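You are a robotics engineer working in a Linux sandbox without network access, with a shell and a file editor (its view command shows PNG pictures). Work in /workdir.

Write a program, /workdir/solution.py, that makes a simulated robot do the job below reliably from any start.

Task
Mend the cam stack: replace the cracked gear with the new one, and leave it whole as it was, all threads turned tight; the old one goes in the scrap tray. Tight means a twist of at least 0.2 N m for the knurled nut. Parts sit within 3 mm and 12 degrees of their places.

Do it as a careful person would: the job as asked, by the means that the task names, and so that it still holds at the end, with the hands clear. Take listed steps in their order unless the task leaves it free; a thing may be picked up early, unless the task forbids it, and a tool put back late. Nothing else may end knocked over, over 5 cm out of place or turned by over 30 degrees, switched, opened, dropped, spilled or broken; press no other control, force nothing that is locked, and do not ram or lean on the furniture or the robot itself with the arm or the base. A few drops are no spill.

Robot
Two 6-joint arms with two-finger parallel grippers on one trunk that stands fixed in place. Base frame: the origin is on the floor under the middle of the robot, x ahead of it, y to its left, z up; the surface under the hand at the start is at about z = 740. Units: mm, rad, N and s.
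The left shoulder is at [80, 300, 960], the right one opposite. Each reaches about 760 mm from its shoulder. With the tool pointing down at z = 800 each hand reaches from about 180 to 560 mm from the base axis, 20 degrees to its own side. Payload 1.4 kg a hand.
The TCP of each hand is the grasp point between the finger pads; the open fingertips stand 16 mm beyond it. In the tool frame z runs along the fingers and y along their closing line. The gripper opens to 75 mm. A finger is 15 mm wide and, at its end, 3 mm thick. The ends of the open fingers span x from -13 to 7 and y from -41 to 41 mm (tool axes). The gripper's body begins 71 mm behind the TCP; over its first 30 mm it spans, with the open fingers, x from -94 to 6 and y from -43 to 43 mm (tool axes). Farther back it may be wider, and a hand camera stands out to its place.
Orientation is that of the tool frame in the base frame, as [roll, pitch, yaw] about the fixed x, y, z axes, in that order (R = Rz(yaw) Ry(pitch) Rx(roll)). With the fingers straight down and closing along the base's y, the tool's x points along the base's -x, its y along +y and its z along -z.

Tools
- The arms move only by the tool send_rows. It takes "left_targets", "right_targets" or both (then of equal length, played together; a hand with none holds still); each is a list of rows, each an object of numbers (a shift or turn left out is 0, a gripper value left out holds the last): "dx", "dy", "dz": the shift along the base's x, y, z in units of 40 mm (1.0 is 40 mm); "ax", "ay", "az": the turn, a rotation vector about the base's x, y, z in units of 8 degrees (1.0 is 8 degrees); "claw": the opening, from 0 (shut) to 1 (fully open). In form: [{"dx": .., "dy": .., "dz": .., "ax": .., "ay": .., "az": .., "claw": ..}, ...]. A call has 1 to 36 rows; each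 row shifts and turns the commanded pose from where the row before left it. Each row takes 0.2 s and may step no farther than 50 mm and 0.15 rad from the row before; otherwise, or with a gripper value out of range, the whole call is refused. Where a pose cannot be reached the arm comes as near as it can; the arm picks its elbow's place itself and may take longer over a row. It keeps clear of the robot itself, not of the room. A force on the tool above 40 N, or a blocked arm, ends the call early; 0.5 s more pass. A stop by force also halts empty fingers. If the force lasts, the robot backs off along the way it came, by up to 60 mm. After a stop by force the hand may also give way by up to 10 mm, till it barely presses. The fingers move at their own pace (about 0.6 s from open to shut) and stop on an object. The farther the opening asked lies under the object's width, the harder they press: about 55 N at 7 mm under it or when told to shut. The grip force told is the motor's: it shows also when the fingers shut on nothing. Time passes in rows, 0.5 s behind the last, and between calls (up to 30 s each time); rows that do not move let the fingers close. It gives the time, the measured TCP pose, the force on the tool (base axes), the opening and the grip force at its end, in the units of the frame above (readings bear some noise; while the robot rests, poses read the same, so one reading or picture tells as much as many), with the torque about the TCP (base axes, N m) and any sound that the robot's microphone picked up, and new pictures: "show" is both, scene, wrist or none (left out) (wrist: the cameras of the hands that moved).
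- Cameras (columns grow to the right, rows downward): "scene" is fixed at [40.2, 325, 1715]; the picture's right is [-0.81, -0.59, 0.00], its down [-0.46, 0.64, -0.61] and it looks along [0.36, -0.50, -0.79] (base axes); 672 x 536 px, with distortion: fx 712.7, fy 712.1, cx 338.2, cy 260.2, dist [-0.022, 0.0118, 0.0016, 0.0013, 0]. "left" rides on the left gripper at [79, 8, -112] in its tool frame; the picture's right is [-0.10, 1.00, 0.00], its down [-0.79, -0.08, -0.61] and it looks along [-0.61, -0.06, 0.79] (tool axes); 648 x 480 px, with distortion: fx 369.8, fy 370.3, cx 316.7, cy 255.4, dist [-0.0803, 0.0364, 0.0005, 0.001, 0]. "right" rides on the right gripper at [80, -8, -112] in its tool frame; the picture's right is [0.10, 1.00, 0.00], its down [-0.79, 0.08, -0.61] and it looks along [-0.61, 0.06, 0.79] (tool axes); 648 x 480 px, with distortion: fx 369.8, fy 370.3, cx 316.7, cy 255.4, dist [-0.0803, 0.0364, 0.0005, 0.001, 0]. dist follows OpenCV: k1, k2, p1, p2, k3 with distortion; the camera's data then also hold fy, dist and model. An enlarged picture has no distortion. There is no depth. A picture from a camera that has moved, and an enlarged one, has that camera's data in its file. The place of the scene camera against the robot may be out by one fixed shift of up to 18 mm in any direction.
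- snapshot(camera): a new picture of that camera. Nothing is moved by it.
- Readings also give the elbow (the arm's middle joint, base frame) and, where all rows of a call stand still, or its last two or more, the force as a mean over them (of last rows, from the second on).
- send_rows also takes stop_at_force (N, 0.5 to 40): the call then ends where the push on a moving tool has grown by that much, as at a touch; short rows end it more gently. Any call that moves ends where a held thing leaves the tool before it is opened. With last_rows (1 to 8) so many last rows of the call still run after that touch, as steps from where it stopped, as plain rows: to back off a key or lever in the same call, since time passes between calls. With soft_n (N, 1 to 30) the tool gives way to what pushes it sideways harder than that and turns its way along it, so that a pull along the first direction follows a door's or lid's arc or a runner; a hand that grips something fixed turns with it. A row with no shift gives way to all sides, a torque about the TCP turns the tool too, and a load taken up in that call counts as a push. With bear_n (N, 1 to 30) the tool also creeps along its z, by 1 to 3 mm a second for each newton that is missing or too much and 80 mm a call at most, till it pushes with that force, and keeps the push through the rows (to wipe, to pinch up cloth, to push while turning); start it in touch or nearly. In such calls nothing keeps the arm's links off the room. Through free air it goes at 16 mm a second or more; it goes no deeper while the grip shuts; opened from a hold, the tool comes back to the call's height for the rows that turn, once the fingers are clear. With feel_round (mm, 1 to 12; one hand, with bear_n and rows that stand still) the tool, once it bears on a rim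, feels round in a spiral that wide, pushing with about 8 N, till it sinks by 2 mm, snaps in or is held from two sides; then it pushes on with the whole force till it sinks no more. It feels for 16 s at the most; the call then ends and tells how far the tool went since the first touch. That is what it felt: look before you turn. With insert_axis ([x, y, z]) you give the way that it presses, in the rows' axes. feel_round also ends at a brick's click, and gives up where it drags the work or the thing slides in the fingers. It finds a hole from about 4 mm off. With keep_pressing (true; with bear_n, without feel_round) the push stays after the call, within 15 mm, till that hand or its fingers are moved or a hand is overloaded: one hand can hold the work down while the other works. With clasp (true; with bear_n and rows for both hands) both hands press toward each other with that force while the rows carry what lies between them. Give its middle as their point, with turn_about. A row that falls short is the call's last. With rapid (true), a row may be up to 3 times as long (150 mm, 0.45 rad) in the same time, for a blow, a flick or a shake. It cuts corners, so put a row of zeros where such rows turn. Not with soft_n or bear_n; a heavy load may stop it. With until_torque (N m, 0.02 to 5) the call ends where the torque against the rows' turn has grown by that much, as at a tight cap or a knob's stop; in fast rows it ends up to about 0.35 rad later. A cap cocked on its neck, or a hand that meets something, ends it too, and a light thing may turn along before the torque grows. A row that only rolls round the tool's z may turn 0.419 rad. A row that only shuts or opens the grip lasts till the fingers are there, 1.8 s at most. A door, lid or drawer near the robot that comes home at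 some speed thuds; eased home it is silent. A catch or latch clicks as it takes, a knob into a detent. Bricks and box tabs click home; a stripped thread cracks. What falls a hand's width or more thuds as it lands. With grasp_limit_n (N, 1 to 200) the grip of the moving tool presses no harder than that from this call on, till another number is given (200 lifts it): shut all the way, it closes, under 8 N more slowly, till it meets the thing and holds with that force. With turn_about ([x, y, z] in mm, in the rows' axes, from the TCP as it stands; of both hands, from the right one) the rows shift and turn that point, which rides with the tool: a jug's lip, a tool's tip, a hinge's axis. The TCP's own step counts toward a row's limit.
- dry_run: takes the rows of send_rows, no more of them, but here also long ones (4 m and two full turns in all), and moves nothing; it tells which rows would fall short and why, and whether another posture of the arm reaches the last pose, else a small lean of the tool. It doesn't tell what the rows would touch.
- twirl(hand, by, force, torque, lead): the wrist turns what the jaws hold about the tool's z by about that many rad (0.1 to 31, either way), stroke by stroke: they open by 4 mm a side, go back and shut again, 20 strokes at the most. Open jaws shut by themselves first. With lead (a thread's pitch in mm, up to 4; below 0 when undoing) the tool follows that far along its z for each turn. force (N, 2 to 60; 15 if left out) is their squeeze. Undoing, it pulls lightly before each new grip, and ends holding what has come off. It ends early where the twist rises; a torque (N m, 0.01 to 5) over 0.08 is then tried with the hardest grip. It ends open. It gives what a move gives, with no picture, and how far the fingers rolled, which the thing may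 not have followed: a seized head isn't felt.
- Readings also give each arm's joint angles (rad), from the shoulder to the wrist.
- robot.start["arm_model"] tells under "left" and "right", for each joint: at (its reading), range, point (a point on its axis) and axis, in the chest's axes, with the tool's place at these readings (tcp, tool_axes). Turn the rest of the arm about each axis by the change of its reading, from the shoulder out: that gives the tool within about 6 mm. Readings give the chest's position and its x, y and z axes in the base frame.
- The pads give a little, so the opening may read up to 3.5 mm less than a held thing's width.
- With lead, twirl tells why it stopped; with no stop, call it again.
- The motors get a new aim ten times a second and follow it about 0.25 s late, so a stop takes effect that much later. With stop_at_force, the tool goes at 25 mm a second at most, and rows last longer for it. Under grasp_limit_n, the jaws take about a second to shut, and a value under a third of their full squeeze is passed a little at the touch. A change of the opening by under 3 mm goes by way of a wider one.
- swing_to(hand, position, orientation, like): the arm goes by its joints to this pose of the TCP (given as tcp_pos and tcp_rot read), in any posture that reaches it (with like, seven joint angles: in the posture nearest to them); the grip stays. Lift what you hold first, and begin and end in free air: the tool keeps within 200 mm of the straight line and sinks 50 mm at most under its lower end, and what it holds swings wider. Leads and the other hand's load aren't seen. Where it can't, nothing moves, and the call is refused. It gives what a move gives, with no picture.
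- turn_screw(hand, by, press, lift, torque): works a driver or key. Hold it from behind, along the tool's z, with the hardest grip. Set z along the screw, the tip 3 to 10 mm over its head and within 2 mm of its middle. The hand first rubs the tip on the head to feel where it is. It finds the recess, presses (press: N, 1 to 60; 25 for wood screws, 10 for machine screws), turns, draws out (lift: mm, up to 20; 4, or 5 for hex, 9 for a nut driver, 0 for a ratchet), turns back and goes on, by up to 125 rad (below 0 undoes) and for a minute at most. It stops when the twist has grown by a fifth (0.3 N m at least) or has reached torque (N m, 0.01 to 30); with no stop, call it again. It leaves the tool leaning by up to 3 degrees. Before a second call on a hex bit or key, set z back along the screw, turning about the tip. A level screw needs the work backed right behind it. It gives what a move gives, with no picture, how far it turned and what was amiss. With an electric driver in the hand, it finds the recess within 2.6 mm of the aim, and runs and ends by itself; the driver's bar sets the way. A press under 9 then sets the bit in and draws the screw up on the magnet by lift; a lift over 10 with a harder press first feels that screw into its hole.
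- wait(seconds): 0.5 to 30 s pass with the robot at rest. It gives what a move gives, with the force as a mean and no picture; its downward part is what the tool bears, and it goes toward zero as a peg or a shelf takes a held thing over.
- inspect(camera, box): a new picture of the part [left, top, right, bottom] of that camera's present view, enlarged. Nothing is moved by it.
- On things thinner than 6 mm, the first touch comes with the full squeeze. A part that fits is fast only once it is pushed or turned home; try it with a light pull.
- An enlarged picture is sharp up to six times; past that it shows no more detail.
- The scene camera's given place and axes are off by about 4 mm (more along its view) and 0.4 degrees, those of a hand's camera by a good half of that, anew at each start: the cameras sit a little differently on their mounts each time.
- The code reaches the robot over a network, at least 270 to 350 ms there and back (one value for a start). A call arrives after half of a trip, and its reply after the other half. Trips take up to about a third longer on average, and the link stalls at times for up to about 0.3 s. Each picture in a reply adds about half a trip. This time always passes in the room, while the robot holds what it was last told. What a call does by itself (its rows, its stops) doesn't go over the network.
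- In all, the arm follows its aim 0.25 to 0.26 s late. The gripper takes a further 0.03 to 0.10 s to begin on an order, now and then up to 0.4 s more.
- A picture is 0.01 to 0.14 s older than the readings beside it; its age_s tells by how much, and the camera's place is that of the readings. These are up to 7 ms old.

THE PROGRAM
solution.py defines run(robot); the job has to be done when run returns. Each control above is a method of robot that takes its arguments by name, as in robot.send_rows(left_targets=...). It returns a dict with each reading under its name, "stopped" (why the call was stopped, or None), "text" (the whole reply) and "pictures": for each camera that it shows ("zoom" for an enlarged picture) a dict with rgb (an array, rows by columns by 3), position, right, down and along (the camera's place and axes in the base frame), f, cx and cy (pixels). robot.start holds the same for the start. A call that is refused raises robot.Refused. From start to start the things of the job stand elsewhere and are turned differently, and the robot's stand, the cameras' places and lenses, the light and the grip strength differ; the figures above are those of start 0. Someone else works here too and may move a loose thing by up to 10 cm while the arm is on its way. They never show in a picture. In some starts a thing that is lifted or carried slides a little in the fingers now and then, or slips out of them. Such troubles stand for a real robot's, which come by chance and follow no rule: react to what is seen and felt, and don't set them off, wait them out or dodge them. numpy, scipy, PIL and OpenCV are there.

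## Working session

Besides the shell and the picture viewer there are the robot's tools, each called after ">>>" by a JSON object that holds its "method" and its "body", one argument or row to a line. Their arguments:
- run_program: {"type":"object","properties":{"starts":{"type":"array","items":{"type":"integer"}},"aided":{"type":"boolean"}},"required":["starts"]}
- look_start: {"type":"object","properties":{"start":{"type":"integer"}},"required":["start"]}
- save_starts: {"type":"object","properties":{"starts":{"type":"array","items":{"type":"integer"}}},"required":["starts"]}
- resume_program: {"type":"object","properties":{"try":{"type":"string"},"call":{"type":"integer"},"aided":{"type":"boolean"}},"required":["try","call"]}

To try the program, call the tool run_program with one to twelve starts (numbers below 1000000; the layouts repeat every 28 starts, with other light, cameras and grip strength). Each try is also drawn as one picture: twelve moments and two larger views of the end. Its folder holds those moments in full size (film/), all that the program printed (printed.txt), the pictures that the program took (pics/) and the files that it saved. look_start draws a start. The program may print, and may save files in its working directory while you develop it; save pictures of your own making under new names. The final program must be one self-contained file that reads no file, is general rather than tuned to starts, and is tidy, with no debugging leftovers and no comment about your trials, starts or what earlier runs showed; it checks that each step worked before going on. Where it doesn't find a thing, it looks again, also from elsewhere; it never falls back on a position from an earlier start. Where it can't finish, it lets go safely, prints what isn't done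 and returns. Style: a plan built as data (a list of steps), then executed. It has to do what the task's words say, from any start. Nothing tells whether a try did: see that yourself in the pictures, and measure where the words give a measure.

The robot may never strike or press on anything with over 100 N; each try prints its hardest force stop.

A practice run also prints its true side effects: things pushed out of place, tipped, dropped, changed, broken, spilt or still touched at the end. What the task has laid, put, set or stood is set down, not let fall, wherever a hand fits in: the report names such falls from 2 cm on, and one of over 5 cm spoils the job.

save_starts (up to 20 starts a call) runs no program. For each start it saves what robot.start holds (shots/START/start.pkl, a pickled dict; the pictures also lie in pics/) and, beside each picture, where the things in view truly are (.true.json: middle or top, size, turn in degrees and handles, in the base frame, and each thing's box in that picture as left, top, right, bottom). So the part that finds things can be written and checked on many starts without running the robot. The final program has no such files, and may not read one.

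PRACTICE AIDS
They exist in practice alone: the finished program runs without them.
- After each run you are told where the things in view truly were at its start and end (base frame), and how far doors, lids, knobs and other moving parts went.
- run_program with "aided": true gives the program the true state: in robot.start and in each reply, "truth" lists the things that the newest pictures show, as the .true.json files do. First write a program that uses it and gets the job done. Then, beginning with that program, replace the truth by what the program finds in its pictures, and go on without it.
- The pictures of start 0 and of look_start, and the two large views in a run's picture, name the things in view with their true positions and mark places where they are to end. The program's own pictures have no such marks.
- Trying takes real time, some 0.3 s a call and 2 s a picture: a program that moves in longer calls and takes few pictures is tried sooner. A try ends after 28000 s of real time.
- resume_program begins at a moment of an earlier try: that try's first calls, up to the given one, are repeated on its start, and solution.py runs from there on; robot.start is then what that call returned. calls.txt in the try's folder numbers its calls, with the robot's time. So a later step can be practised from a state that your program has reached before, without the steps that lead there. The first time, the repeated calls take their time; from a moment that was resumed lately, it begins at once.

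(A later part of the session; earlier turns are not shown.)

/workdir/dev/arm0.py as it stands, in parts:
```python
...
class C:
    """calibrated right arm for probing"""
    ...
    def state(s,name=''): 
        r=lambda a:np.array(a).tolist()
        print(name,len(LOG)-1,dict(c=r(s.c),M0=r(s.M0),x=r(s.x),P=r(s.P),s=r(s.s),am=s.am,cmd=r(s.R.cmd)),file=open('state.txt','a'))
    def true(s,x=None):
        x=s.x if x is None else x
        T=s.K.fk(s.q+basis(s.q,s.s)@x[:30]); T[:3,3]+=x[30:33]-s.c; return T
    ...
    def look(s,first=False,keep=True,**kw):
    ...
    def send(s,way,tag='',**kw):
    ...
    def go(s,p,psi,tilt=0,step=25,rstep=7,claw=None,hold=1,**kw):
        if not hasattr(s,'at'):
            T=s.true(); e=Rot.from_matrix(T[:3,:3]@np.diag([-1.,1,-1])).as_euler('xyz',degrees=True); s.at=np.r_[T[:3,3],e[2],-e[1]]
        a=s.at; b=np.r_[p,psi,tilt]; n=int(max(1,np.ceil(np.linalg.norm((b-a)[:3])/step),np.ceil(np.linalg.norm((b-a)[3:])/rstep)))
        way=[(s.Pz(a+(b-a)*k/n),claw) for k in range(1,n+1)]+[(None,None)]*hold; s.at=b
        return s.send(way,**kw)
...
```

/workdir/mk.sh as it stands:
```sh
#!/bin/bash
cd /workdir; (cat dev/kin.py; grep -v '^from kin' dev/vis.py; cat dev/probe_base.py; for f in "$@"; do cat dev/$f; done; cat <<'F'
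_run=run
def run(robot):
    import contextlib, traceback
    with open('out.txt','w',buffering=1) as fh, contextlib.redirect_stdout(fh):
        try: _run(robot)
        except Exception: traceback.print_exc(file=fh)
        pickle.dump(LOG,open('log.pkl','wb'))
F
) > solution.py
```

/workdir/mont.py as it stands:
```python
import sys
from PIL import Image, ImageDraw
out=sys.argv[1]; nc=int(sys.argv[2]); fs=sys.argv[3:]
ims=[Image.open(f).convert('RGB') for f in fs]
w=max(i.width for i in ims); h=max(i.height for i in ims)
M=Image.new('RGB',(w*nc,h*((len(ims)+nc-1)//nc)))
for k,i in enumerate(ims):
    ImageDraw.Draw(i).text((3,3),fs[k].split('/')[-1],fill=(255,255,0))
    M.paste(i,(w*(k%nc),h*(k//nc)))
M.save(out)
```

```bash
cd /workdir; cut -c1-260 runs/007_start5/out.txt; cut -c1-300 runs/007_start10/out.txt
```

```text
1  true [-79.73  -3.7  931.6 ] t 2.4 cmd [384. -80. 930.] err [-0.6 -2.4  1.6] [-0.03  0.    0.09] F [-4.7 -2.7 -1.8] M [-0.06 -0.04 -0.03] gap 74.9 None []
   look 2 true [-81.07   5.85 933.03] [ 0.67 -4.18  0.66] 146 True moved [-0.38  8.65  1.79] d 9.2
3  true [-29.81  27.31 901.58] t 5.6 cmd [437.84 -62.55 897.41] err [-2.84 -0.65  1.69] [-0.35  0.06  0.68] F [-2.8 -0.9  0.2] M [0.   0.02 0.  ] gap 74.9 None []
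   look 4 true [-30.16  22.96 899.75] [ -0.09  -0.11 -44.14] 127 True moved [ 0.18 -4.16 -1.88] d 11.9
5  true [ -9.49 -26.09 902.47] t 10.7 cmd [ 454.35 -112.07  903.04] err [ 0.25 -0.73 -2.64] [-0.18  0.07 -0.15] F [-0.4  0.9 -1.2] M [0. 0. 0.] gap 74.9 None []
   look 6 true [-10.22 -24.25 902.84] [-0.36 -4.81 69.77] 119 True moved [-0.44  1.78  0.28] d 9.2
7  true [  1.95  -2.29 906.57] t 13.6 cmd [465.18 -88.87 901.78] err [ 1.32 -1.13  1.22] [ 0.14 -0.39 -0.29] F [ 0.1  0.  -0.1] M [-0.02  0.01 -0.01] gap 74.9 None []
   look 8 true [  1.25  -2.42 906.97] [ -0.49  -8.02 109.88] 80 True moved [-0.04 -0.1   0.42] d 4.6
9  true [-30.78   2.65 897.34] t 18.4 cmd [434.55 -87.55 898.54] err [-0.35  1.95 -2.34] [0.07 0.16 0.79] F [ 2.2  0.4 -0.3] M [ 0.02 -0.01  0.02] gap 74.9 None []
   look 10 true [-30.78   2.83 896.83] [ 0.17 -4.83 11.  ] 137 True moved [ 0.44  0.08 -0.42] d 4.5
11  true [ -1.31   1.58 901.93] t 22.3 cmd [464.15 -87.54 898.07] err [-1.15  1.74  1.33] [ 0.09 -0.06  0.44] F [ 1.8  0.1 -0.2] M [0.04 0.05 0.03] gap 74.9 None []
   look 12 true [ -2.08   0.58 901.12] [ -0.02  -7.82 -59.74] 91 True moved [-0.35 -0.64 -0.28] d 3.7
13  true [ -0.05   0.41 880.04] t 24.7 cmd [464.28 -87.13 875.19] err [-0.28  0.53  2.51] [ 0.09 -0.34  0.22] F [1.3 1.4 0.2] M [0.   0.03 0.  ] gap 38.1 None []
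   look 14 true [ -0.79  -0.27 880.02] [  0.27  -8.06 -59.87] 92 True moved [-0.12 -0.72  0.03] d 3.4
15  true [  0.58   0.21 878.12] t 26.6 cmd [464.92 -86.71 871.53] err [-0.22  0.61  4.07] [ 0.13 -0.39  0.15] F [ 0.7 -0.2  0.3] M [0.02 0.04 0.01] gap 38.1 None []
   look 16 true [ -0.04  -0.   877.89] [  0.43  -8.07 -59.88] 92 True moved [ 0.1  -0.02 -0.09] d 1.8
17 turn true [  0.58  -1.01 876.16] t 33.8 cmd [464.45 -87.54 874.8 ] err [ 0.05 -0.76 -2.2 ] [-0.    0.24 -0.58] F [-5.7 -2.2  0. ] M [ 0.02 -0.1   0.04] gap 24.6 None []
grip 27.2 16.758588552474976
18 back true [ -0.5    2.83 874.58] t 37.0 cmd [463.81 -86.32 875.19] err [ 0.09  1.72 -2.89] [0.16 0.16 0.46] F [1.6 0.9 0.7] M [0.01 0.   0.04] gap 37.4 None []
3.9224588871002197
   look 19 true [ -1.2    2.61 874.31] [ -0.14  -7.8  -59.27] 98 True moved [0. 0. 0.] d -1
[{'name': 'knurled nut', 'centre': [464.0, -80.0, 865.0], 'size': [26.0, 26.0, 15.0], 'yaw': 76.0, 'tilt': 0, 'foot_top_z': [858.0, 873.0]}]
20 turn true [  1.92  -2.99 878.01] t 44.3 cmd [464.68 -88.64 874.54] err [ 1.22 -1.66 -0.04] [-0.34  0.11 -0.56] F [-3.9 -1.5 -0.3] M [-0.06 -0.05 -0.02] gap 24.8 None []
grip 12.9 10.012607336044312
21 back true [ -1.04   3.3  874.77] t 47.6 cmd [463.86 -86.41 875.19] err [-0.46  2.21 -2.69] [-0.09  0.15  0.34] F [6.7 1.5 0.3] M [ 0.01  0.02 -0.01] gap 37.5 None []
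2.739753484725952
   look 22 true [ -2.35   2.67 875.1 ] [ -0.27  -7.92 -59.4 ] 100 True moved [0. 0. 0.] d -1
[{'name': 'knurled nut', 'centre': [464.0, -80.0, 866.0], 'size': [26.0, 26.0, 15.0], 'yaw': -105.0, 'tilt': 0, 'foot_top_z': [858.0, 873.0]}]
23 turn true [  2.    -3.28 877.76] t 52.4 cmd [464.72 -88.69 875.55] err [ 1.18 -1.71 -1.25] [-0.63  0.14 -0.35] F [ 0.4 -0.3  0.5] M [ 0.02 -0.09 -0.04] gap 24.9 None []
grip 10.7 4.530222415924072
24 pull true [  1.46  -3.19 878.23] t 53.9 cmd [464.22 -87.29 882.97] err [ 1.18 -3.01 -8.17] [-0.82  0.38 -0.56] F [-0.7 -2.2 -4.1] M [ 0.02  0.04 -0.04] gap 24.9 None []
[{'name': 'knurled nut', 'centre': [464.0, -80.0, 867.0], 'size': [26.0, 26.0, 15.0], 'yaw': 73.0, 'tilt': 0, 'foot_top_z': [859.0, 874.0]}]
26 back true [ -0.51   4.3  876.98] t 57.8 cmd [463.77 -86.19 876.1 ] err [ 0.23  2.99 -1.4 ] [0.1  0.05 0.62] F [-1.   0.   0.6] M [0.05 0.02 0.  ] gap 37.8 None []
1.9801366329193115
   look 27 true [ -0.12   3.34 876.62] [ -0.04  -7.87 -59.23] 98 True moved [0. 0. 0.] d -1
[{'name': 'knurled nut', 'centre': [464.0, -80.0, 867.0], 'size': [26.0, 26.0, 15.0], 'yaw': 73.0, 'tilt': 0, 'foot_top_z': [859.0, 874.0]}]
28 turn true [  1.78  -2.18 877.63] t 62.7 cmd [464.75 -88.69 876.55] err [ 0.95 -0.61 -2.35] [-0.42  0.25 -0.35] F [5.6 3.5 0.3] M [-0.1   0.05 -0.05] gap 24.8 None []
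grip 11.3 5.323821783065796
29 pull true [  0.98  -2.75 877.58] t 64.2 cmd [464.24 -87.28 883.97] err [ 0.66 -2.62 -9.77] [-0.56  0.39 -0.58] F [-1.2 -2.2 -6. ] M [ 0.   -0.08 -0.05] gap 24.8 None []
[{'name': 'knurled nut', 'centre': [464.0, -80.0, 867.0], 'size': [26.0, 26.0, 15.0], 'yaw': -108.0, 'tilt': 0, 'foot_top_z': [860.0, 875.0]}]
31 back true [ -0.15   4.82 877.89] t 68.1 cmd [463.8  -86.22 877.2 ] err [ 0.6   3.52 -1.6 ] [ 0.07 -0.02  0.63] F [ 5.3  2.8 -0.2] M [0.   0.01 0.03] gap 38.0 None []
2.656172037124634
   look 32 true [ -1.23   3.14 877.15] [ -0.35  -7.84 -59.23] 100 True moved [0. 0. 0.] d -1
[{'name': 'knurled nut', 'centre': [464.0, -80.0, 867.0], 'size': [26.0, 26.0, 15.0], 'yaw': -108.0, 'tilt': 0, 'foot_top_z': [860.0, 875.0]}]
33 turn true [  2.1   -3.   879.54] t 73.1 cmd [464.73 -88.67 876.55] err [ 1.27 -1.43 -0.55] [-0.42 -0.   -0.39] F [-1.2 -2.3  1. ] M [ 0.04  0.06 -0.04] gap 25.0 None []
grip 11.2 5.958419561386108
34 pull true [  1.37  -3.32 879.89] t 74.5 cmd [464.24 -87.28 883.97] err [ 1.06 -3.12 -7.57] [-0.66  0.34 -0.46] F [-4.7 -3.1 -5.8] M [ 0.03 -0.05 -0.08] gap 25.0 None []
[{'name': 'knurled nut', 'centre': [464.0, -80.0, 868.0], 'size': [26.0, 26.0, 15.0], 'yaw': 70.0, 'tilt': 0, 'foot_top_z': [860.0, 875.0]}]
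36 back true [  0.38   3.8  878.03] t 78.4 cmd [463.78 -86.18 877.09] err [ 1.12  2.58 -1.29] [0.3  0.16 0.5 ] F [1.6 1.6 0.6] M [0.01 0.01 0.03] gap 37.0 None []
3.63508677482605
   look 37 true [ -0.22   3.56 878.02] [ -0.09  -7.72 -59.16] 100 True moved [0. 0. 0.] d -1
[{'name': 'knurled nut', 'centre': [464.0, -80.0, 868.0], 'size': [26.0, 26.0, 15.0], 'yaw': 70.0, 'tilt': 0, 'foot_top_z': [860.0, 875.0]}]
38 turn true [  1.94  -2.86 878.5 ] t 83.0 cmd [464.72 -88.59 877.56] err [ 1.18 -1.41 -2.46] [-0.77  0.19 -0.58] F [2.  0.5 0.9] M [-0.02  0.   -0.03] gap 25.1 None []
grip 9.7 4.901390075683594
39 pull true [  1.34  -2.87 878.65] t 84.5 cmd [464.26 -87.27 884.98] err [ 1.04 -2.73 -9.68] [-0.87  0.36 -0.79] F [-1.1 -1.2 -4.8] M [ 0.   -0.02 -0.06] gap 25.1 None []
[{'name': 'knurled nut', 'centre': [464.0, -80.0, 868.0], 'size': [26.0, 26.0, 15.0], 'yaw': -111.0, 'tilt': 0, 'foot_top_z': [861.0, 876.0]}]
41 back true [  0.72   3.64 879.1 ] t 88.4 cmd [463.8  -86.17 878.18] err [ 1.4   2.37 -1.48] [ 0.31 -0.21  0.37] F [ 1.8  1.  -0.4] M [ 0.04 -0.01  0.06] gap 37.3 None []
1.7335624694824219
   look 42 true [  0.25   3.55 879.07] [  0.2   -7.89 -59.4 ] 98 True moved [0. 0. 0.] d -1
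[{'name': 'knurled nut', 'centre': [464.0, -80.0, 868.0], 'size': [26.0, 26.0, 15.0], 'yaw': -111.0, 'tilt': 0, 'foot_top_z': [861.0, 876.0]}]
43 turn true [  2.02  -2.96 881.7 ] t 93.5 cmd [464.68 -88.54 877.55] err [ 1.32 -1.56  0.65] [-0.72 -0.03 -0.5 ] F [-5.3 -2.5 -0.4] M [-0.01 -0.04 -0.05] gap 24.9 None []
grip 15.2 2.926595687866211
44 pull true [  1.67  -3.1  882.34] t 95.0 cmd [464.26 -87.27 884.98] err [ 1.44 -2.93 -6.08] [-1.02  0.4  -0.66] F [-1.6 -2.3 -2.7] M [ 0.02 -0.1   0.01] gap 24.6 None []
[{'name': 'knurled nut', 'centre': [464.0, -80.0, 869.0], 'size': [26.0, 26.0, 15.0], 'yaw': 67.0, 'tilt': 0, 'foot_top_z': [861.0, 877.0]}]
46 back true [  0.72   4.3  879.27] t 98.8 cmd [463.79 -86.18 878.03] err [ 1.51  3.08 -0.93] [0.27 0.2  0.55] F [0.1 1.  0.9] M [ 0.03 -0.02 -0.01] gap 38.1 None []
2.1721267700195312
   look 47 true [  0.28   4.12 879.  ] [ -0.21  -7.7  -59.13] 99 True moved [0. 0. 0.] d -1
[{'name': 'knurled nut', 'centre': [464.0, -80.0, 869.0], 'size': [26.0, 26.0, 15.0], 'yaw': 67.0, 'tilt': 0, 'foot_top_z': [862.0, 877.0]}]
48 turn true [  1.94  -2.71 879.9 ] t 103.5 cmd [464.75 -88.62 878.55] err [ 1.15 -1.18 -2.05] [-0.54  0.25 -0.52] F [ 2.1  1.1 -0.4] M [ 0.01 -0.09 -0.06] gap 25.1 None []
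grip 12.0 3.8045177459716797
49 pull true [  1.2   -2.81 880.06] t 105.0 cmd [464.27 -87.26 885.99] err [ 0.93 -2.64 -9.29] [-0.85  0.69 -0.34] F [-1.8 -1.9 -3.8] M [-0.02 -0.07 -0.06] gap 25.1 None []
[{'name': 'knurled nut', 'centre': [464.0, -80.0, 870.0], 'size': [26.0, 26.0, 15.0], 'yaw': -113.0, 'tilt': 0, 'foot_top_z': [862.0, 877.0]}]
51 back true [  0.9    4.11 880.48] t 108.8 cmd [463.81 -86.18 879.03] err [ 1.69  2.88 -0.73] [0.17 0.15 0.44] F [2.4 1.5 0.5] M [ 0.02 -0.04  0.01] gap 36.9 None []
3.0493929386138916
   look 52 true [  0.36   4.1  880.15] [ -0.2   -7.73 -59.23] 97 False moved [0. 0. 0.] d -1
[{'name': 'knurled nut', 'centre': [464.0, -80.0, 870.0], 'size': [26.0, 26.0, 15.0], 'yaw': -113.0, 'tilt': 0, 'foot_top_z': [862.0, 877.0]}]
53 turn true [  2.13  -2.96 881.03] t 113.5 cmd [464.76 -88.61 879.56] err [ 1.34 -1.39 -1.86] [-0.5   0.4  -0.33] F [ 3.1  1.1 -0.1] M [-0.05  0.04 -0.02] gap 24.9 None []
grip 15.0 7.560372591018677
54 pull true [  1.79  -2.98 881.21] t 115.0 cmd [464.29 -87.25 886.99] err [ 1.51 -2.75 -9.09] [-0.67  0.59 -0.54] F [-2.8 -1.5 -4. ] M [ 0.02 -0.02 -0.03] gap 24.9 None []
[{'name': 'knurled nut', 'centre': [464.0, -80.0, 870.0], 'size': [26.0, 26.0, 15.0], 'yaw': 66.0, 'tilt': 0, 'foot_top_z': [863.0, 878.0]}]
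56 back true [  0.93   4.53 882.02] t 118.8 cmd [463.84 -86.15 880.13] err [ 1.76  3.25 -0.23] [0.01 0.2  0.43] F [0.8 1.8 1.2] M [ 0.   -0.07  0.01] gap 38.3 None []
3.7007594108581543
   look 57 true [  0.39   4.5  881.99] [ -0.27  -7.88 -59.28] 97 False moved [0. 0. 0.] d -1
[{'name': 'knurled nut', 'centre': [464.0, -80.0, 870.0], 'size': [26.0, 26.0, 15.0], 'yaw': 66.0, 'tilt': 0, 'foot_top_z': [863.0, 878.0]}]
58 turn true [  1.99  -2.92 881.82] t 123.7 cmd [464.74 -88.57 879.57] err [ 1.26 -1.43 -1.07] [-0.72  0.35 -0.33] F [-2.9 -1.5 -0.7] M [0.02 0.   0.01] gap 25.0 None []
grip 16.1 7.327097415924072
59 pull true [  1.73  -3.2  882.51] t 125.2 cmd [464.29 -87.25 886.99] err [ 1.51 -3.05 -7.79] [-0.95  0.63 -0.51] F [-0.8 -2.8 -4.3] M [ 0.02 -0.06 -0.05] gap 25.0 None []
[{'name': 'knurled nut', 'centre': [464.0, -80.0, 871.0], 'size': [26.0, 26.0, 15.0], 'yaw': -115.0, 'tilt': 0, 'foot_top_z': [863.0, 878.0]}]
61 back true [  0.78   3.91 881.44] t 129.1 cmd [463.85 -86.21 880.07] err [ 1.55  2.71 -0.77] [0.01 0.19 0.32] F [1.1 0.6 0.2] M [ 0.06 -0.04  0.03] gap 37.9 None []
3.5656161308288574
   look 62 true [  0.32   3.9  881.47] [ -0.21  -7.8  -59.36] 97 False moved [0. 0. 0.] d -1
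[{'name': 'knurled nut', 'centre': [464.0, -80.0, 871.0], 'size': [26.0, 26.0, 15.0], 'yaw': -115.0, 'tilt': 0, 'foot_top_z': [863.0, 878.0]}]
63 turn true [  1.45  -2.33 882.33] t 134.1 cmd [464.81 -88.63 880.57] err [ 0.69 -0.77 -1.47] [-0.72  0.55 -0.29] F [-5.5 -2.6  0.2] M [-0.01 -0.01 -0.06] gap 25.1 None []
grip 12.1 6.7664408683776855
64 pull true [  1.28  -2.36 882.9 ] t 135.6 cmd [464.31 -87.24 888.  ] err [ 1.09 -2.26 -8.3 ] [-0.73  0.69 -0.41] F [-1.4 -0.9 -3.4] M [-0.05 -0.03 -0.08] gap 25.1 None []
[{'name': 'knurled nut', 'centre': [464.0, -80.0, 872.0], 'size': [26.0, 26.0, 15.0], 'yaw': 64.0, 'tilt': 0, 'foot_top_z': [864.0, 879.0]}]
66 back true [  1.2    4.41 882.45] t 139.4 cmd [463.91 -86.25 881.19] err [ 1.99  3.25 -0.79] [-0.05  0.3   0.6 ] F [2.1 0.4 0.5] M [ 0.04 -0.02  0.01] gap 38.1 None []
3.068437099456787
   look 67 true [  0.74   4.15 882.31] [ -0.33  -7.88 -59.07] 97 False moved [0. 0. 0.] d -1
[{'name': 'knurled nut', 'centre': [464.0, -80.0, 872.0], 'size': [26.0, 26.0, 15.0], 'yaw': 64.0, 'tilt': 0, 'foot_top_z': [864.0, 879.0]}]
68 turn true [  2.13  -2.86 884.46] t 144.3 cmd [464.84 -88.64 881.58] err [ 1.36 -1.26 -0.38] [-0.76  0.4  -0.6 ] F [ 0.4  0.9 -0.2] M [ 0.05 -0.12 -0.02] gap 24.8 None []
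grip 12.0 4.739920616149902
69 pull true [  1.41  -2.98 884.99] t 145.8 cmd [464.33 -87.23 889.01] err [ 1.17 -2.77 -7.21] [-0.83  0.64 -0.64] F [-2.8 -2.3 -4.7] M [-0.03 -0.02  0.  ] gap 24.8 None []
[{'name': 'knurled nut', 'centre': [464.0, -80.0, 872.0], 'size': [26.0, 26.0, 15.0], 'yaw': -117.0, 'tilt': 0, 'foot_top_z': [865.0, 880.0]}]
71 back true [  1.02   4.12 883.3 ] t 149.9 cmd [463.88 -86.15 882.2 ] err [ 1.82  2.85 -1.  ] [-0.12  0.2   0.54] F [-0.5  0.7  0.1] M [0.03 0.   0.04] gap 37.1 None []
1.7656476497650146
   look 72 true [  0.37   3.89 883.34] [ -0.38  -7.91 -59.19] 96 False moved [0. 0. 0.] d -1
[{'name': 'knurled nut', 'centre': [464.0, -80.0, 872.0], 'size': [26.0, 26.0, 15.0], 'yaw': -117.0, 'tilt': 0, 'foot_top_z': [865.0, 880.0]}]
73 turn true [  2.42  -2.93 886.87] t 154.6 cmd [464.81 -88.62 881.58] err [ 1.69 -1.28  2.02] [-0.51  0.4  -0.6 ] F [-0.3 -0.1  0.1] M [-0.01 -0.03  0.  ] gap 25.1 None []
grip 9.5 3.11311411857605
74 pull true [  2.3   -2.05 891.36] t 156.0 cmd [464.33 -87.23 889.01] err [ 2.17 -1.77 -0.91] [-0.49  0.37 -0.42] F [-0.3 -1.2 -1. ] M [ 0.   -0.03 -0.03] gap 25.1 None []
[{'name': 'knurled nut', 'centre': [464.0, -79.0, 877.0], 'size': [26.0, 26.0, 15.0], 'yaw': 62.0, 'tilt': 2, 'foot_top_z': [869.0, 885.0]}]
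77  true [  3.18  -0.87 911.56] t 167.7 cmd [464.76 -86.98 911.74] err [ 3.24 -1.22 -3.44] [-0.1  -0.1  -0.52] F [2.  0.9 0.4] M [-0.04 -0.02 -0.03] gap 25.1 None []
1  true [-81.03  -2.09 931.2 ] t 2.4 cmd [ 384. -130.  930.] err [-1.7 -0.8  1.2] [0.43 0.12 0.03] F [-1.1 -1.  -1.3] M [-0.03 -0.01  0.02] gap 75.2 None []
   look 2 true [-79.27  -5.46 932.02] [-0.34  1.32  0.49] 139 True moved [ 1.59 -3.9   0.75] d 2.4
3  true [-27.67  29.42 901.17] t 5.6 cmd [437.31 -99.73 900.45] err [-1.11  1.43  1.15] [0.03 0.09 0.36] F [-1.8 -0.9 -0.6] M [0.03 0.   0.  ] gap 75.2 None []
   look 4 true [-26.85  27.31 901.19] [  0.03   0.27 -44.23] 131 True moved [ 0.63 -2.12  0.01] d 3.2
5  true [ -9.31 -26.18 902.85] t 10.8 cmd [ 452.15 -150.65  905.36] err [ 0.25 -0.25 -2.26] [-0.58  0.31 -0.06] F [ 2.9  1.5 -0.2] M [-0.02  0.07 -0.04] gap 75.2 None []
   look 6 true [-10.36 -24.47 902.9 ] [-0.04 -4.17 69.8 ] 122 True moved [-1.18  1.42  0.18] d 7.3
7  true [  1.7   -2.1  906.49] t 13.8 cmd [ 462.76 -126.33  905.65] err [ 1.04 -0.97  1.25] [ 0.03 -0.43 -0.4 ] F [-0.9  0.7  0.1] M [-0.02 -0.01 -0.02] gap 75.2 None []
   look 8 true [  0.78  -1.46 906.46] [ -0.5   -7.89 109.68] 89 True moved [-0.79  0.2  -0.11] d 4.8
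9  true [-30.7    2.35 897.77] t 18.6 cmd [ 433.23 -125.14  899.95] err [-0.53  1.24 -2.35] [-0.21  0.38  0.37] F [0.7 0.1 0.2] M [0.01 0.01 0.03] gap 75.2 None []
   look 10 true [-30.64   2.57 897.36] [-0.01 -4.64 10.6 ] 142 True moved [ 0.1   0.19 -0.53] d 0.9
11  true [ -0.31   1.66 901.24] t 22.7 cmd [ 464.26 -126.71  901.2 ] err [-0.26  1.81  0.7 ] [ 0.22 -0.12  0.24] F [-5.4 -1.5 -1.4] M [ 0.   -0.03  0.02] gap 75.2 None []
   look 12 true [  0.01   1.78 901.4 ] [  0.32  -7.77 -60.07] 94 True moved [-0.06 -0.32 -0.16] d 1.5
13  true [  1.2    1.01 882.07] t 25.1 cmd [ 464.09 -125.94  878.24] err [1.11 0.74 4.46] [ 0.34 -0.02 -0.03] F [-0.7 -0.1  0. ] M [-0.01  0.04 -0.03] gap 38.1 None []
   look 14 true [  0.81   1.48 882.11] [  0.19  -7.7  -59.98] 97 True moved [-0.49  0.04 -0.02] d 2.0
15  true [ -0.87  -0.28 873.72] t 27.1 cmd [ 462.79 -127.45  871.34] err [0.81 0.85 2.96] [ 0.28  0.21 -0.04] F [-0.4  0.9  0.1] M [-0.03  0.04 -0.03] gap 38.1 None []
   look 16 true [ -0.79  -0.06 873.75] [  0.03  -7.64 -59.99] 100 True moved [-0.06 -0.22  0.03] d 1.2
17  true [ -1.71  -1.2  874.19] t 29.0 cmd [ 463.93 -126.64  877.01] err [-1.33 -0.26 -2.21] [-0.03  0.24  0.05] F [-1.5  0.3 -0.1] M [ 0.06  0.   -0.03] gap 38.1 None []
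   look 18 true [ -1.34  -1.01 874.09] [ -0.22  -7.86 -59.93] 98 True moved [ 0.1  -0.16 -0.09] d 0.9
19  true [  1.69   0.46 882.03] t 30.9 cmd [ 466.16 -124.66  882.2 ] err [-0.36 -0.14  0.6 ] [ 0.2  -0.16  0.06] F [-3.4 -1.7 -0.3] M [ 0.01 -0.01  0.01] gap 38.1 None []
20 turn true [ -0.18   0.84 882.58] t 37.5 cmd [ 462.62 -125.2   878.74] err [-0.62  1.2   4.46] [ 0.32  0.15 -0.65] F [1.3 0.5 3.2] M [ 0.    0.08 -0.05] gap 24.6 None []
grip 27.8 16.287643432617188
21 back true [ -1.73   4.03 874.36] t 40.9 cmd [ 463.54 -124.95  878.27] err [-0.94  2.45 -3.17] [0.13 0.41 0.57] F [-1.6 -1.   0.1] M [0.05 0.   0.04] gap 37.2 None []
3.8592097759246826
   look 22 true [ -1.82   3.71 874.59] [ -0.28  -7.81 -59.36] 105 True moved [0. 0. 0.] d -1
[{'name': 'knurled nut', 'centre': [464.0, -130.0, 865.0], 'size': [26.0, 26.0, 15.0], 'yaw': 77.0, 'tilt': 0, 'foot_top_z': [858.0, 873.0]}]
23 turn true [  2.04  -3.11 877.19] t 48.2 cmd [ 462.8  -126.46  878.73] err [ 1.5  -1.64 -0.93] [-0.4  -0.24 -0.56] F [1.2 0.2 0.9] M [ 0.11 -0.15 -0.03] gap 25.0 None []
grip 14.0 9.53651213645935
24 back true [ -1.32   2.74 873.76] t 51.5 cmd [ 463.6  -125.08  878.28] err [-0.6   1.28 -3.78] [0.03 0.22 0.56] F [ 0.6  0.6 -1.2] M [0.05 0.01 0.  ] gap 37.9 None []
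2.987922191619873
   look 25 true [ -1.36   2.79 874.  ] [ -0.2   -7.93 -59.21] 104 True moved [0. 0. 0.] d -1
[{'name': 'knurled nut', 'centre': [464.0, -130.0, 866.0], 'size': [26.0, 26.0, 15.0], 'yaw': -104.0, 'tilt': 0, 'foot_top_z': [858.0, 873.0]}]
26 turn true [ -0.3    1.17 876.79] t 53.8 cmd [ 462.71 -126.27  879.74] err [ 1.39  0.97 -2.14] [   4.37    2.49 -175.48] F [-0.1  0.2  3.4] M [-0.05 -0.13  0.02] gap 24.8 stopped in row 3 (right hand): the held thing left the tool; the commanded pose is now the measured one ['stopped in row 3 (rig
grip 16.0 2.3473434448242188
27  true [  0.31  -2.42 881.54] t 60.1 cmd [ 462.97 -126.46  915.76] err [ -0.37  -0.74 -33.96] [-1.69  2.11 -1.07] F [  1.5  -0.6 -11.1] M [ 0.08 -0.29 -0.03] gap 25.2 None []
```

```bash
cd /workdir && ls runs/007_start5 | tail -12; tail -5 runs/007_start5/calls.txt | cut -c1-200; cut -c1-30 runs/007_start5/state.txt; python3 mont.py tmp/m.png 2 runs/007_start5/i0072_right.png runs/007_start5/i0075_zoom.png runs/007_start5/i0078_right.png runs/007_start5/i0079_zoom.png
```

```text
i0067_right.png
i0070_zoom.png
i0072_right.png
i0075_zoom.png
i0078_right.png
i0079_zoom.png
log.pkl
out.txt
pics
printed.txt
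solution.py
state.txt
75 156.3 s inspect
76 164.6 s send_rows
77 167.7 s send_rows
78 168.0 s snapshot
79 168.6 s inspect
 16 {'c': [464.0, -80.0, 0.0],
 75 {'c': [464.0, -80.0, 0.0],
 77 {'c': [464.0, -80.0, 0.0],
```

View /workdir/tmp/m.png

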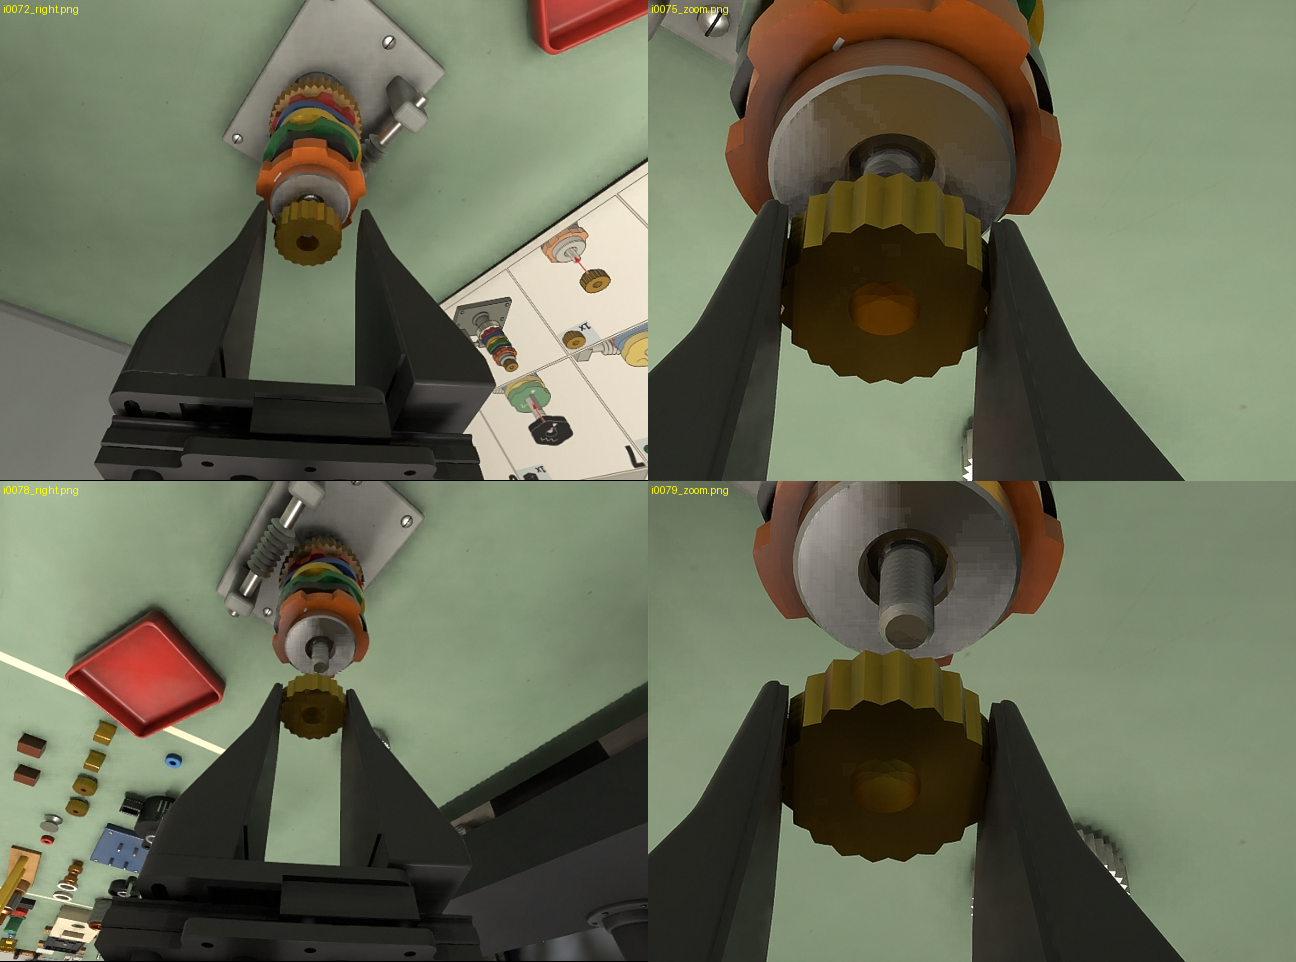

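```bash
cd /workdir && cat > dev/p5.py <<'E'
def things(A,box=None):
    r=A.rb.inspect(camera='right',box=box or [230,110,450,275])
    for t in r['truth']:
        if t['name'] in('pattern cam','pressure plate','knurled nut','cracked gear','new gear'): print('      ',t['name'],np.array(t['centre'])-A.c,t['yaw'],t['tilt'],t['size'])
def run(robot):
    A=C(robot,STATE); rb=A.rb
    spots=[(-70,-110),(-140,-110),(-70,-180),(-140,-180),(-70,-250),(-140,-250),(-70,-320),(-140,-320),(-140,-30)]
    A.go([-30,-30,915],40,8); A.go([*spots[0],800],0,8)
    A.go([*spots[0],752],0,8,step=10); A.send([(None,.6),(None,None)]); A.go([*spots[0],800],0,0)
    psi=-40
    for k,(bot,top) in enumerate([(850,858),(840,850),(830,840),(820,830),(810,820),(800,810),(790,800),(774,790)]):
        A.bias[:]=0
        A.go([-40,-40,915],psi,0,claw=.85,step=40); A.go([0,0,905],psi,0); A.look(); things(A,[250,100,430,235])
        z=top-7+16
        A.bias[2]=-3; A.go([0,0,z+10],psi,0,step=12); A.look(); A.state('above%d'%k)
        A.go([0,0,z],psi,0,step=4); A.look(keep=False)
        if A.true()[2,3]>z+3: print('BLOCKED'); A.go([0,0,z-15],psi,0,step=4); A.look(keep=False); things(A); rb.snapshot(camera='scene'); A.go([0,0,z+20],psi,0); break
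        A.send([(None,0),(None,None)],grasp_limit_n=30); things(A); A.state('grip%d'%k)
        A.bias[2]=3; A.go([0,0,905],psi,0,step=8); rb.snapshot(camera='right'); things(A); A.state('up%d'%k)
        s=spots[k+1]; A.go([-50,-50,900],psi,0); A.go([*s,800],psi,0,step=40); things(A)
        A.go([*s,740+z-bot-4],psi,0,step=10); A.send([(None,.85),(None,None)]); A.go([*s,785],psi,0); things(A,[240,90,440,240]);A.go([*s,850],psi,0)
    A.state('end')
E
cat > st.sh <<'E'
#!/bin/bash
# st.sh run label -> dev/state.py
grep -a "^$2 " /workdir/runs/$1/state.txt | tail -1 | sed -E 's/^[^{]*/STATE=/' > /workdir/dev/state.py; grep -a "^$2 " /workdir/runs/$1/state.txt | tail -1 | cut -d'{' -f1
E
chmod +x st.sh; ./st.sh 007_start5 " 77"; ./mk.sh arm0.py state.py p5.py && python3 -c "import solution"
```

```text
 77 
```

>>> {"method": "resume_program", "body": {
  "try": "007_start5",
  "call": 77,
  "aided": true
}}

```text
start 5: the program ran to its end; ended at 400 s after 165 calls; force stops 3, the hardest at 48 N; side effects: none; picture: runs/008_start5/film.png
truly, at the start (base frame, mm): new gear middle [316.0, 49.0, 748.0], turned 124.0 degrees; pattern cam middle [464.0, -80.0, 795.0], turned -90.0 degrees; pattern cam middle [464.0, -81.0, 805.0], turned -90.0 degrees; pattern cam middle [464.0, -80.0, 815.0], turned -90.0 degrees; pattern cam middle [464.0, -80.0, 825.0], turned -90.0 degrees; pattern cam middle [464.0, -80.0, 835.0], turned -90.0 degrees; pattern cam middle [464.0, -81.0, 845.0], turned -90.0 degrees; pressure plate middle [464.0, -80.0, 854.0], turned -90.0 degrees; knurled nut middle [464.0, -80.0, 865.0], turned -90.0 degrees; cracked gear middle [464.0, -80.0, 782.0], turned -90.0 degrees; scrap top [532.0, 90.0, 744.0],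 turned -116.0 degrees; top end bell middle [449.0, 300.0, 764.0], turned -90.0 degrees; thick washer middle [419.0, 193.0, 744.0], turned -90.0 degrees; thick washer middle [474.0, 193.0, 744.0], turned -90.0 degrees; thumb nut middle [549.0, 300.0, 747.0], turned -90.0 degrees; brush cartridge middle [549.0, 240.0, 750.0], turned -90.0 degrees
truly, at the end (base frame, mm): new gear middle [316.0, 49.0, 748.0], turned 124.0 degrees; pattern cam middle [389.0, -393.0, 745.0], turned -88.0 degrees; pattern cam middle [317.0, -325.0, 745.0], turned -88.0 degrees; pattern cam middle [389.0, -323.0, 745.0], turned -89.0 degrees; pattern cam middle [317.0, -256.0, 745.0], turned -88.0 degrees; pattern cam middle [391.0, -255.0, 745.0], turned -89.0 degrees; pattern cam middle [317.0, -191.0, 745.0], turned -89.0 degrees; pressure plate middle [317.0, -190.0, 754.0], turned -88.0 degrees; knurled nut middle [394.0, -188.0, 747.0], turned -55.0 degrees; cracked gear middle [464.0, -80.0, 782.0], turned -86.0 degrees; scrap top [532.0, 90.0, 744.0], turned -116.0 degrees; scrap tray middle [532.0, 90.0, 751.0], turned -116.0 degrees; thick washer middle [474.0, 193.0, 744.0], turned -90.0 degrees; thick washer middle [419.0, 193.0, 744.0], turned -90.0 degrees; brush cartridge middle [549.0, 185.0, 750.0], turned -90.0 degrees; top end bell middle [449.0, 300.0, 764.0], turned -90.0 degrees
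```

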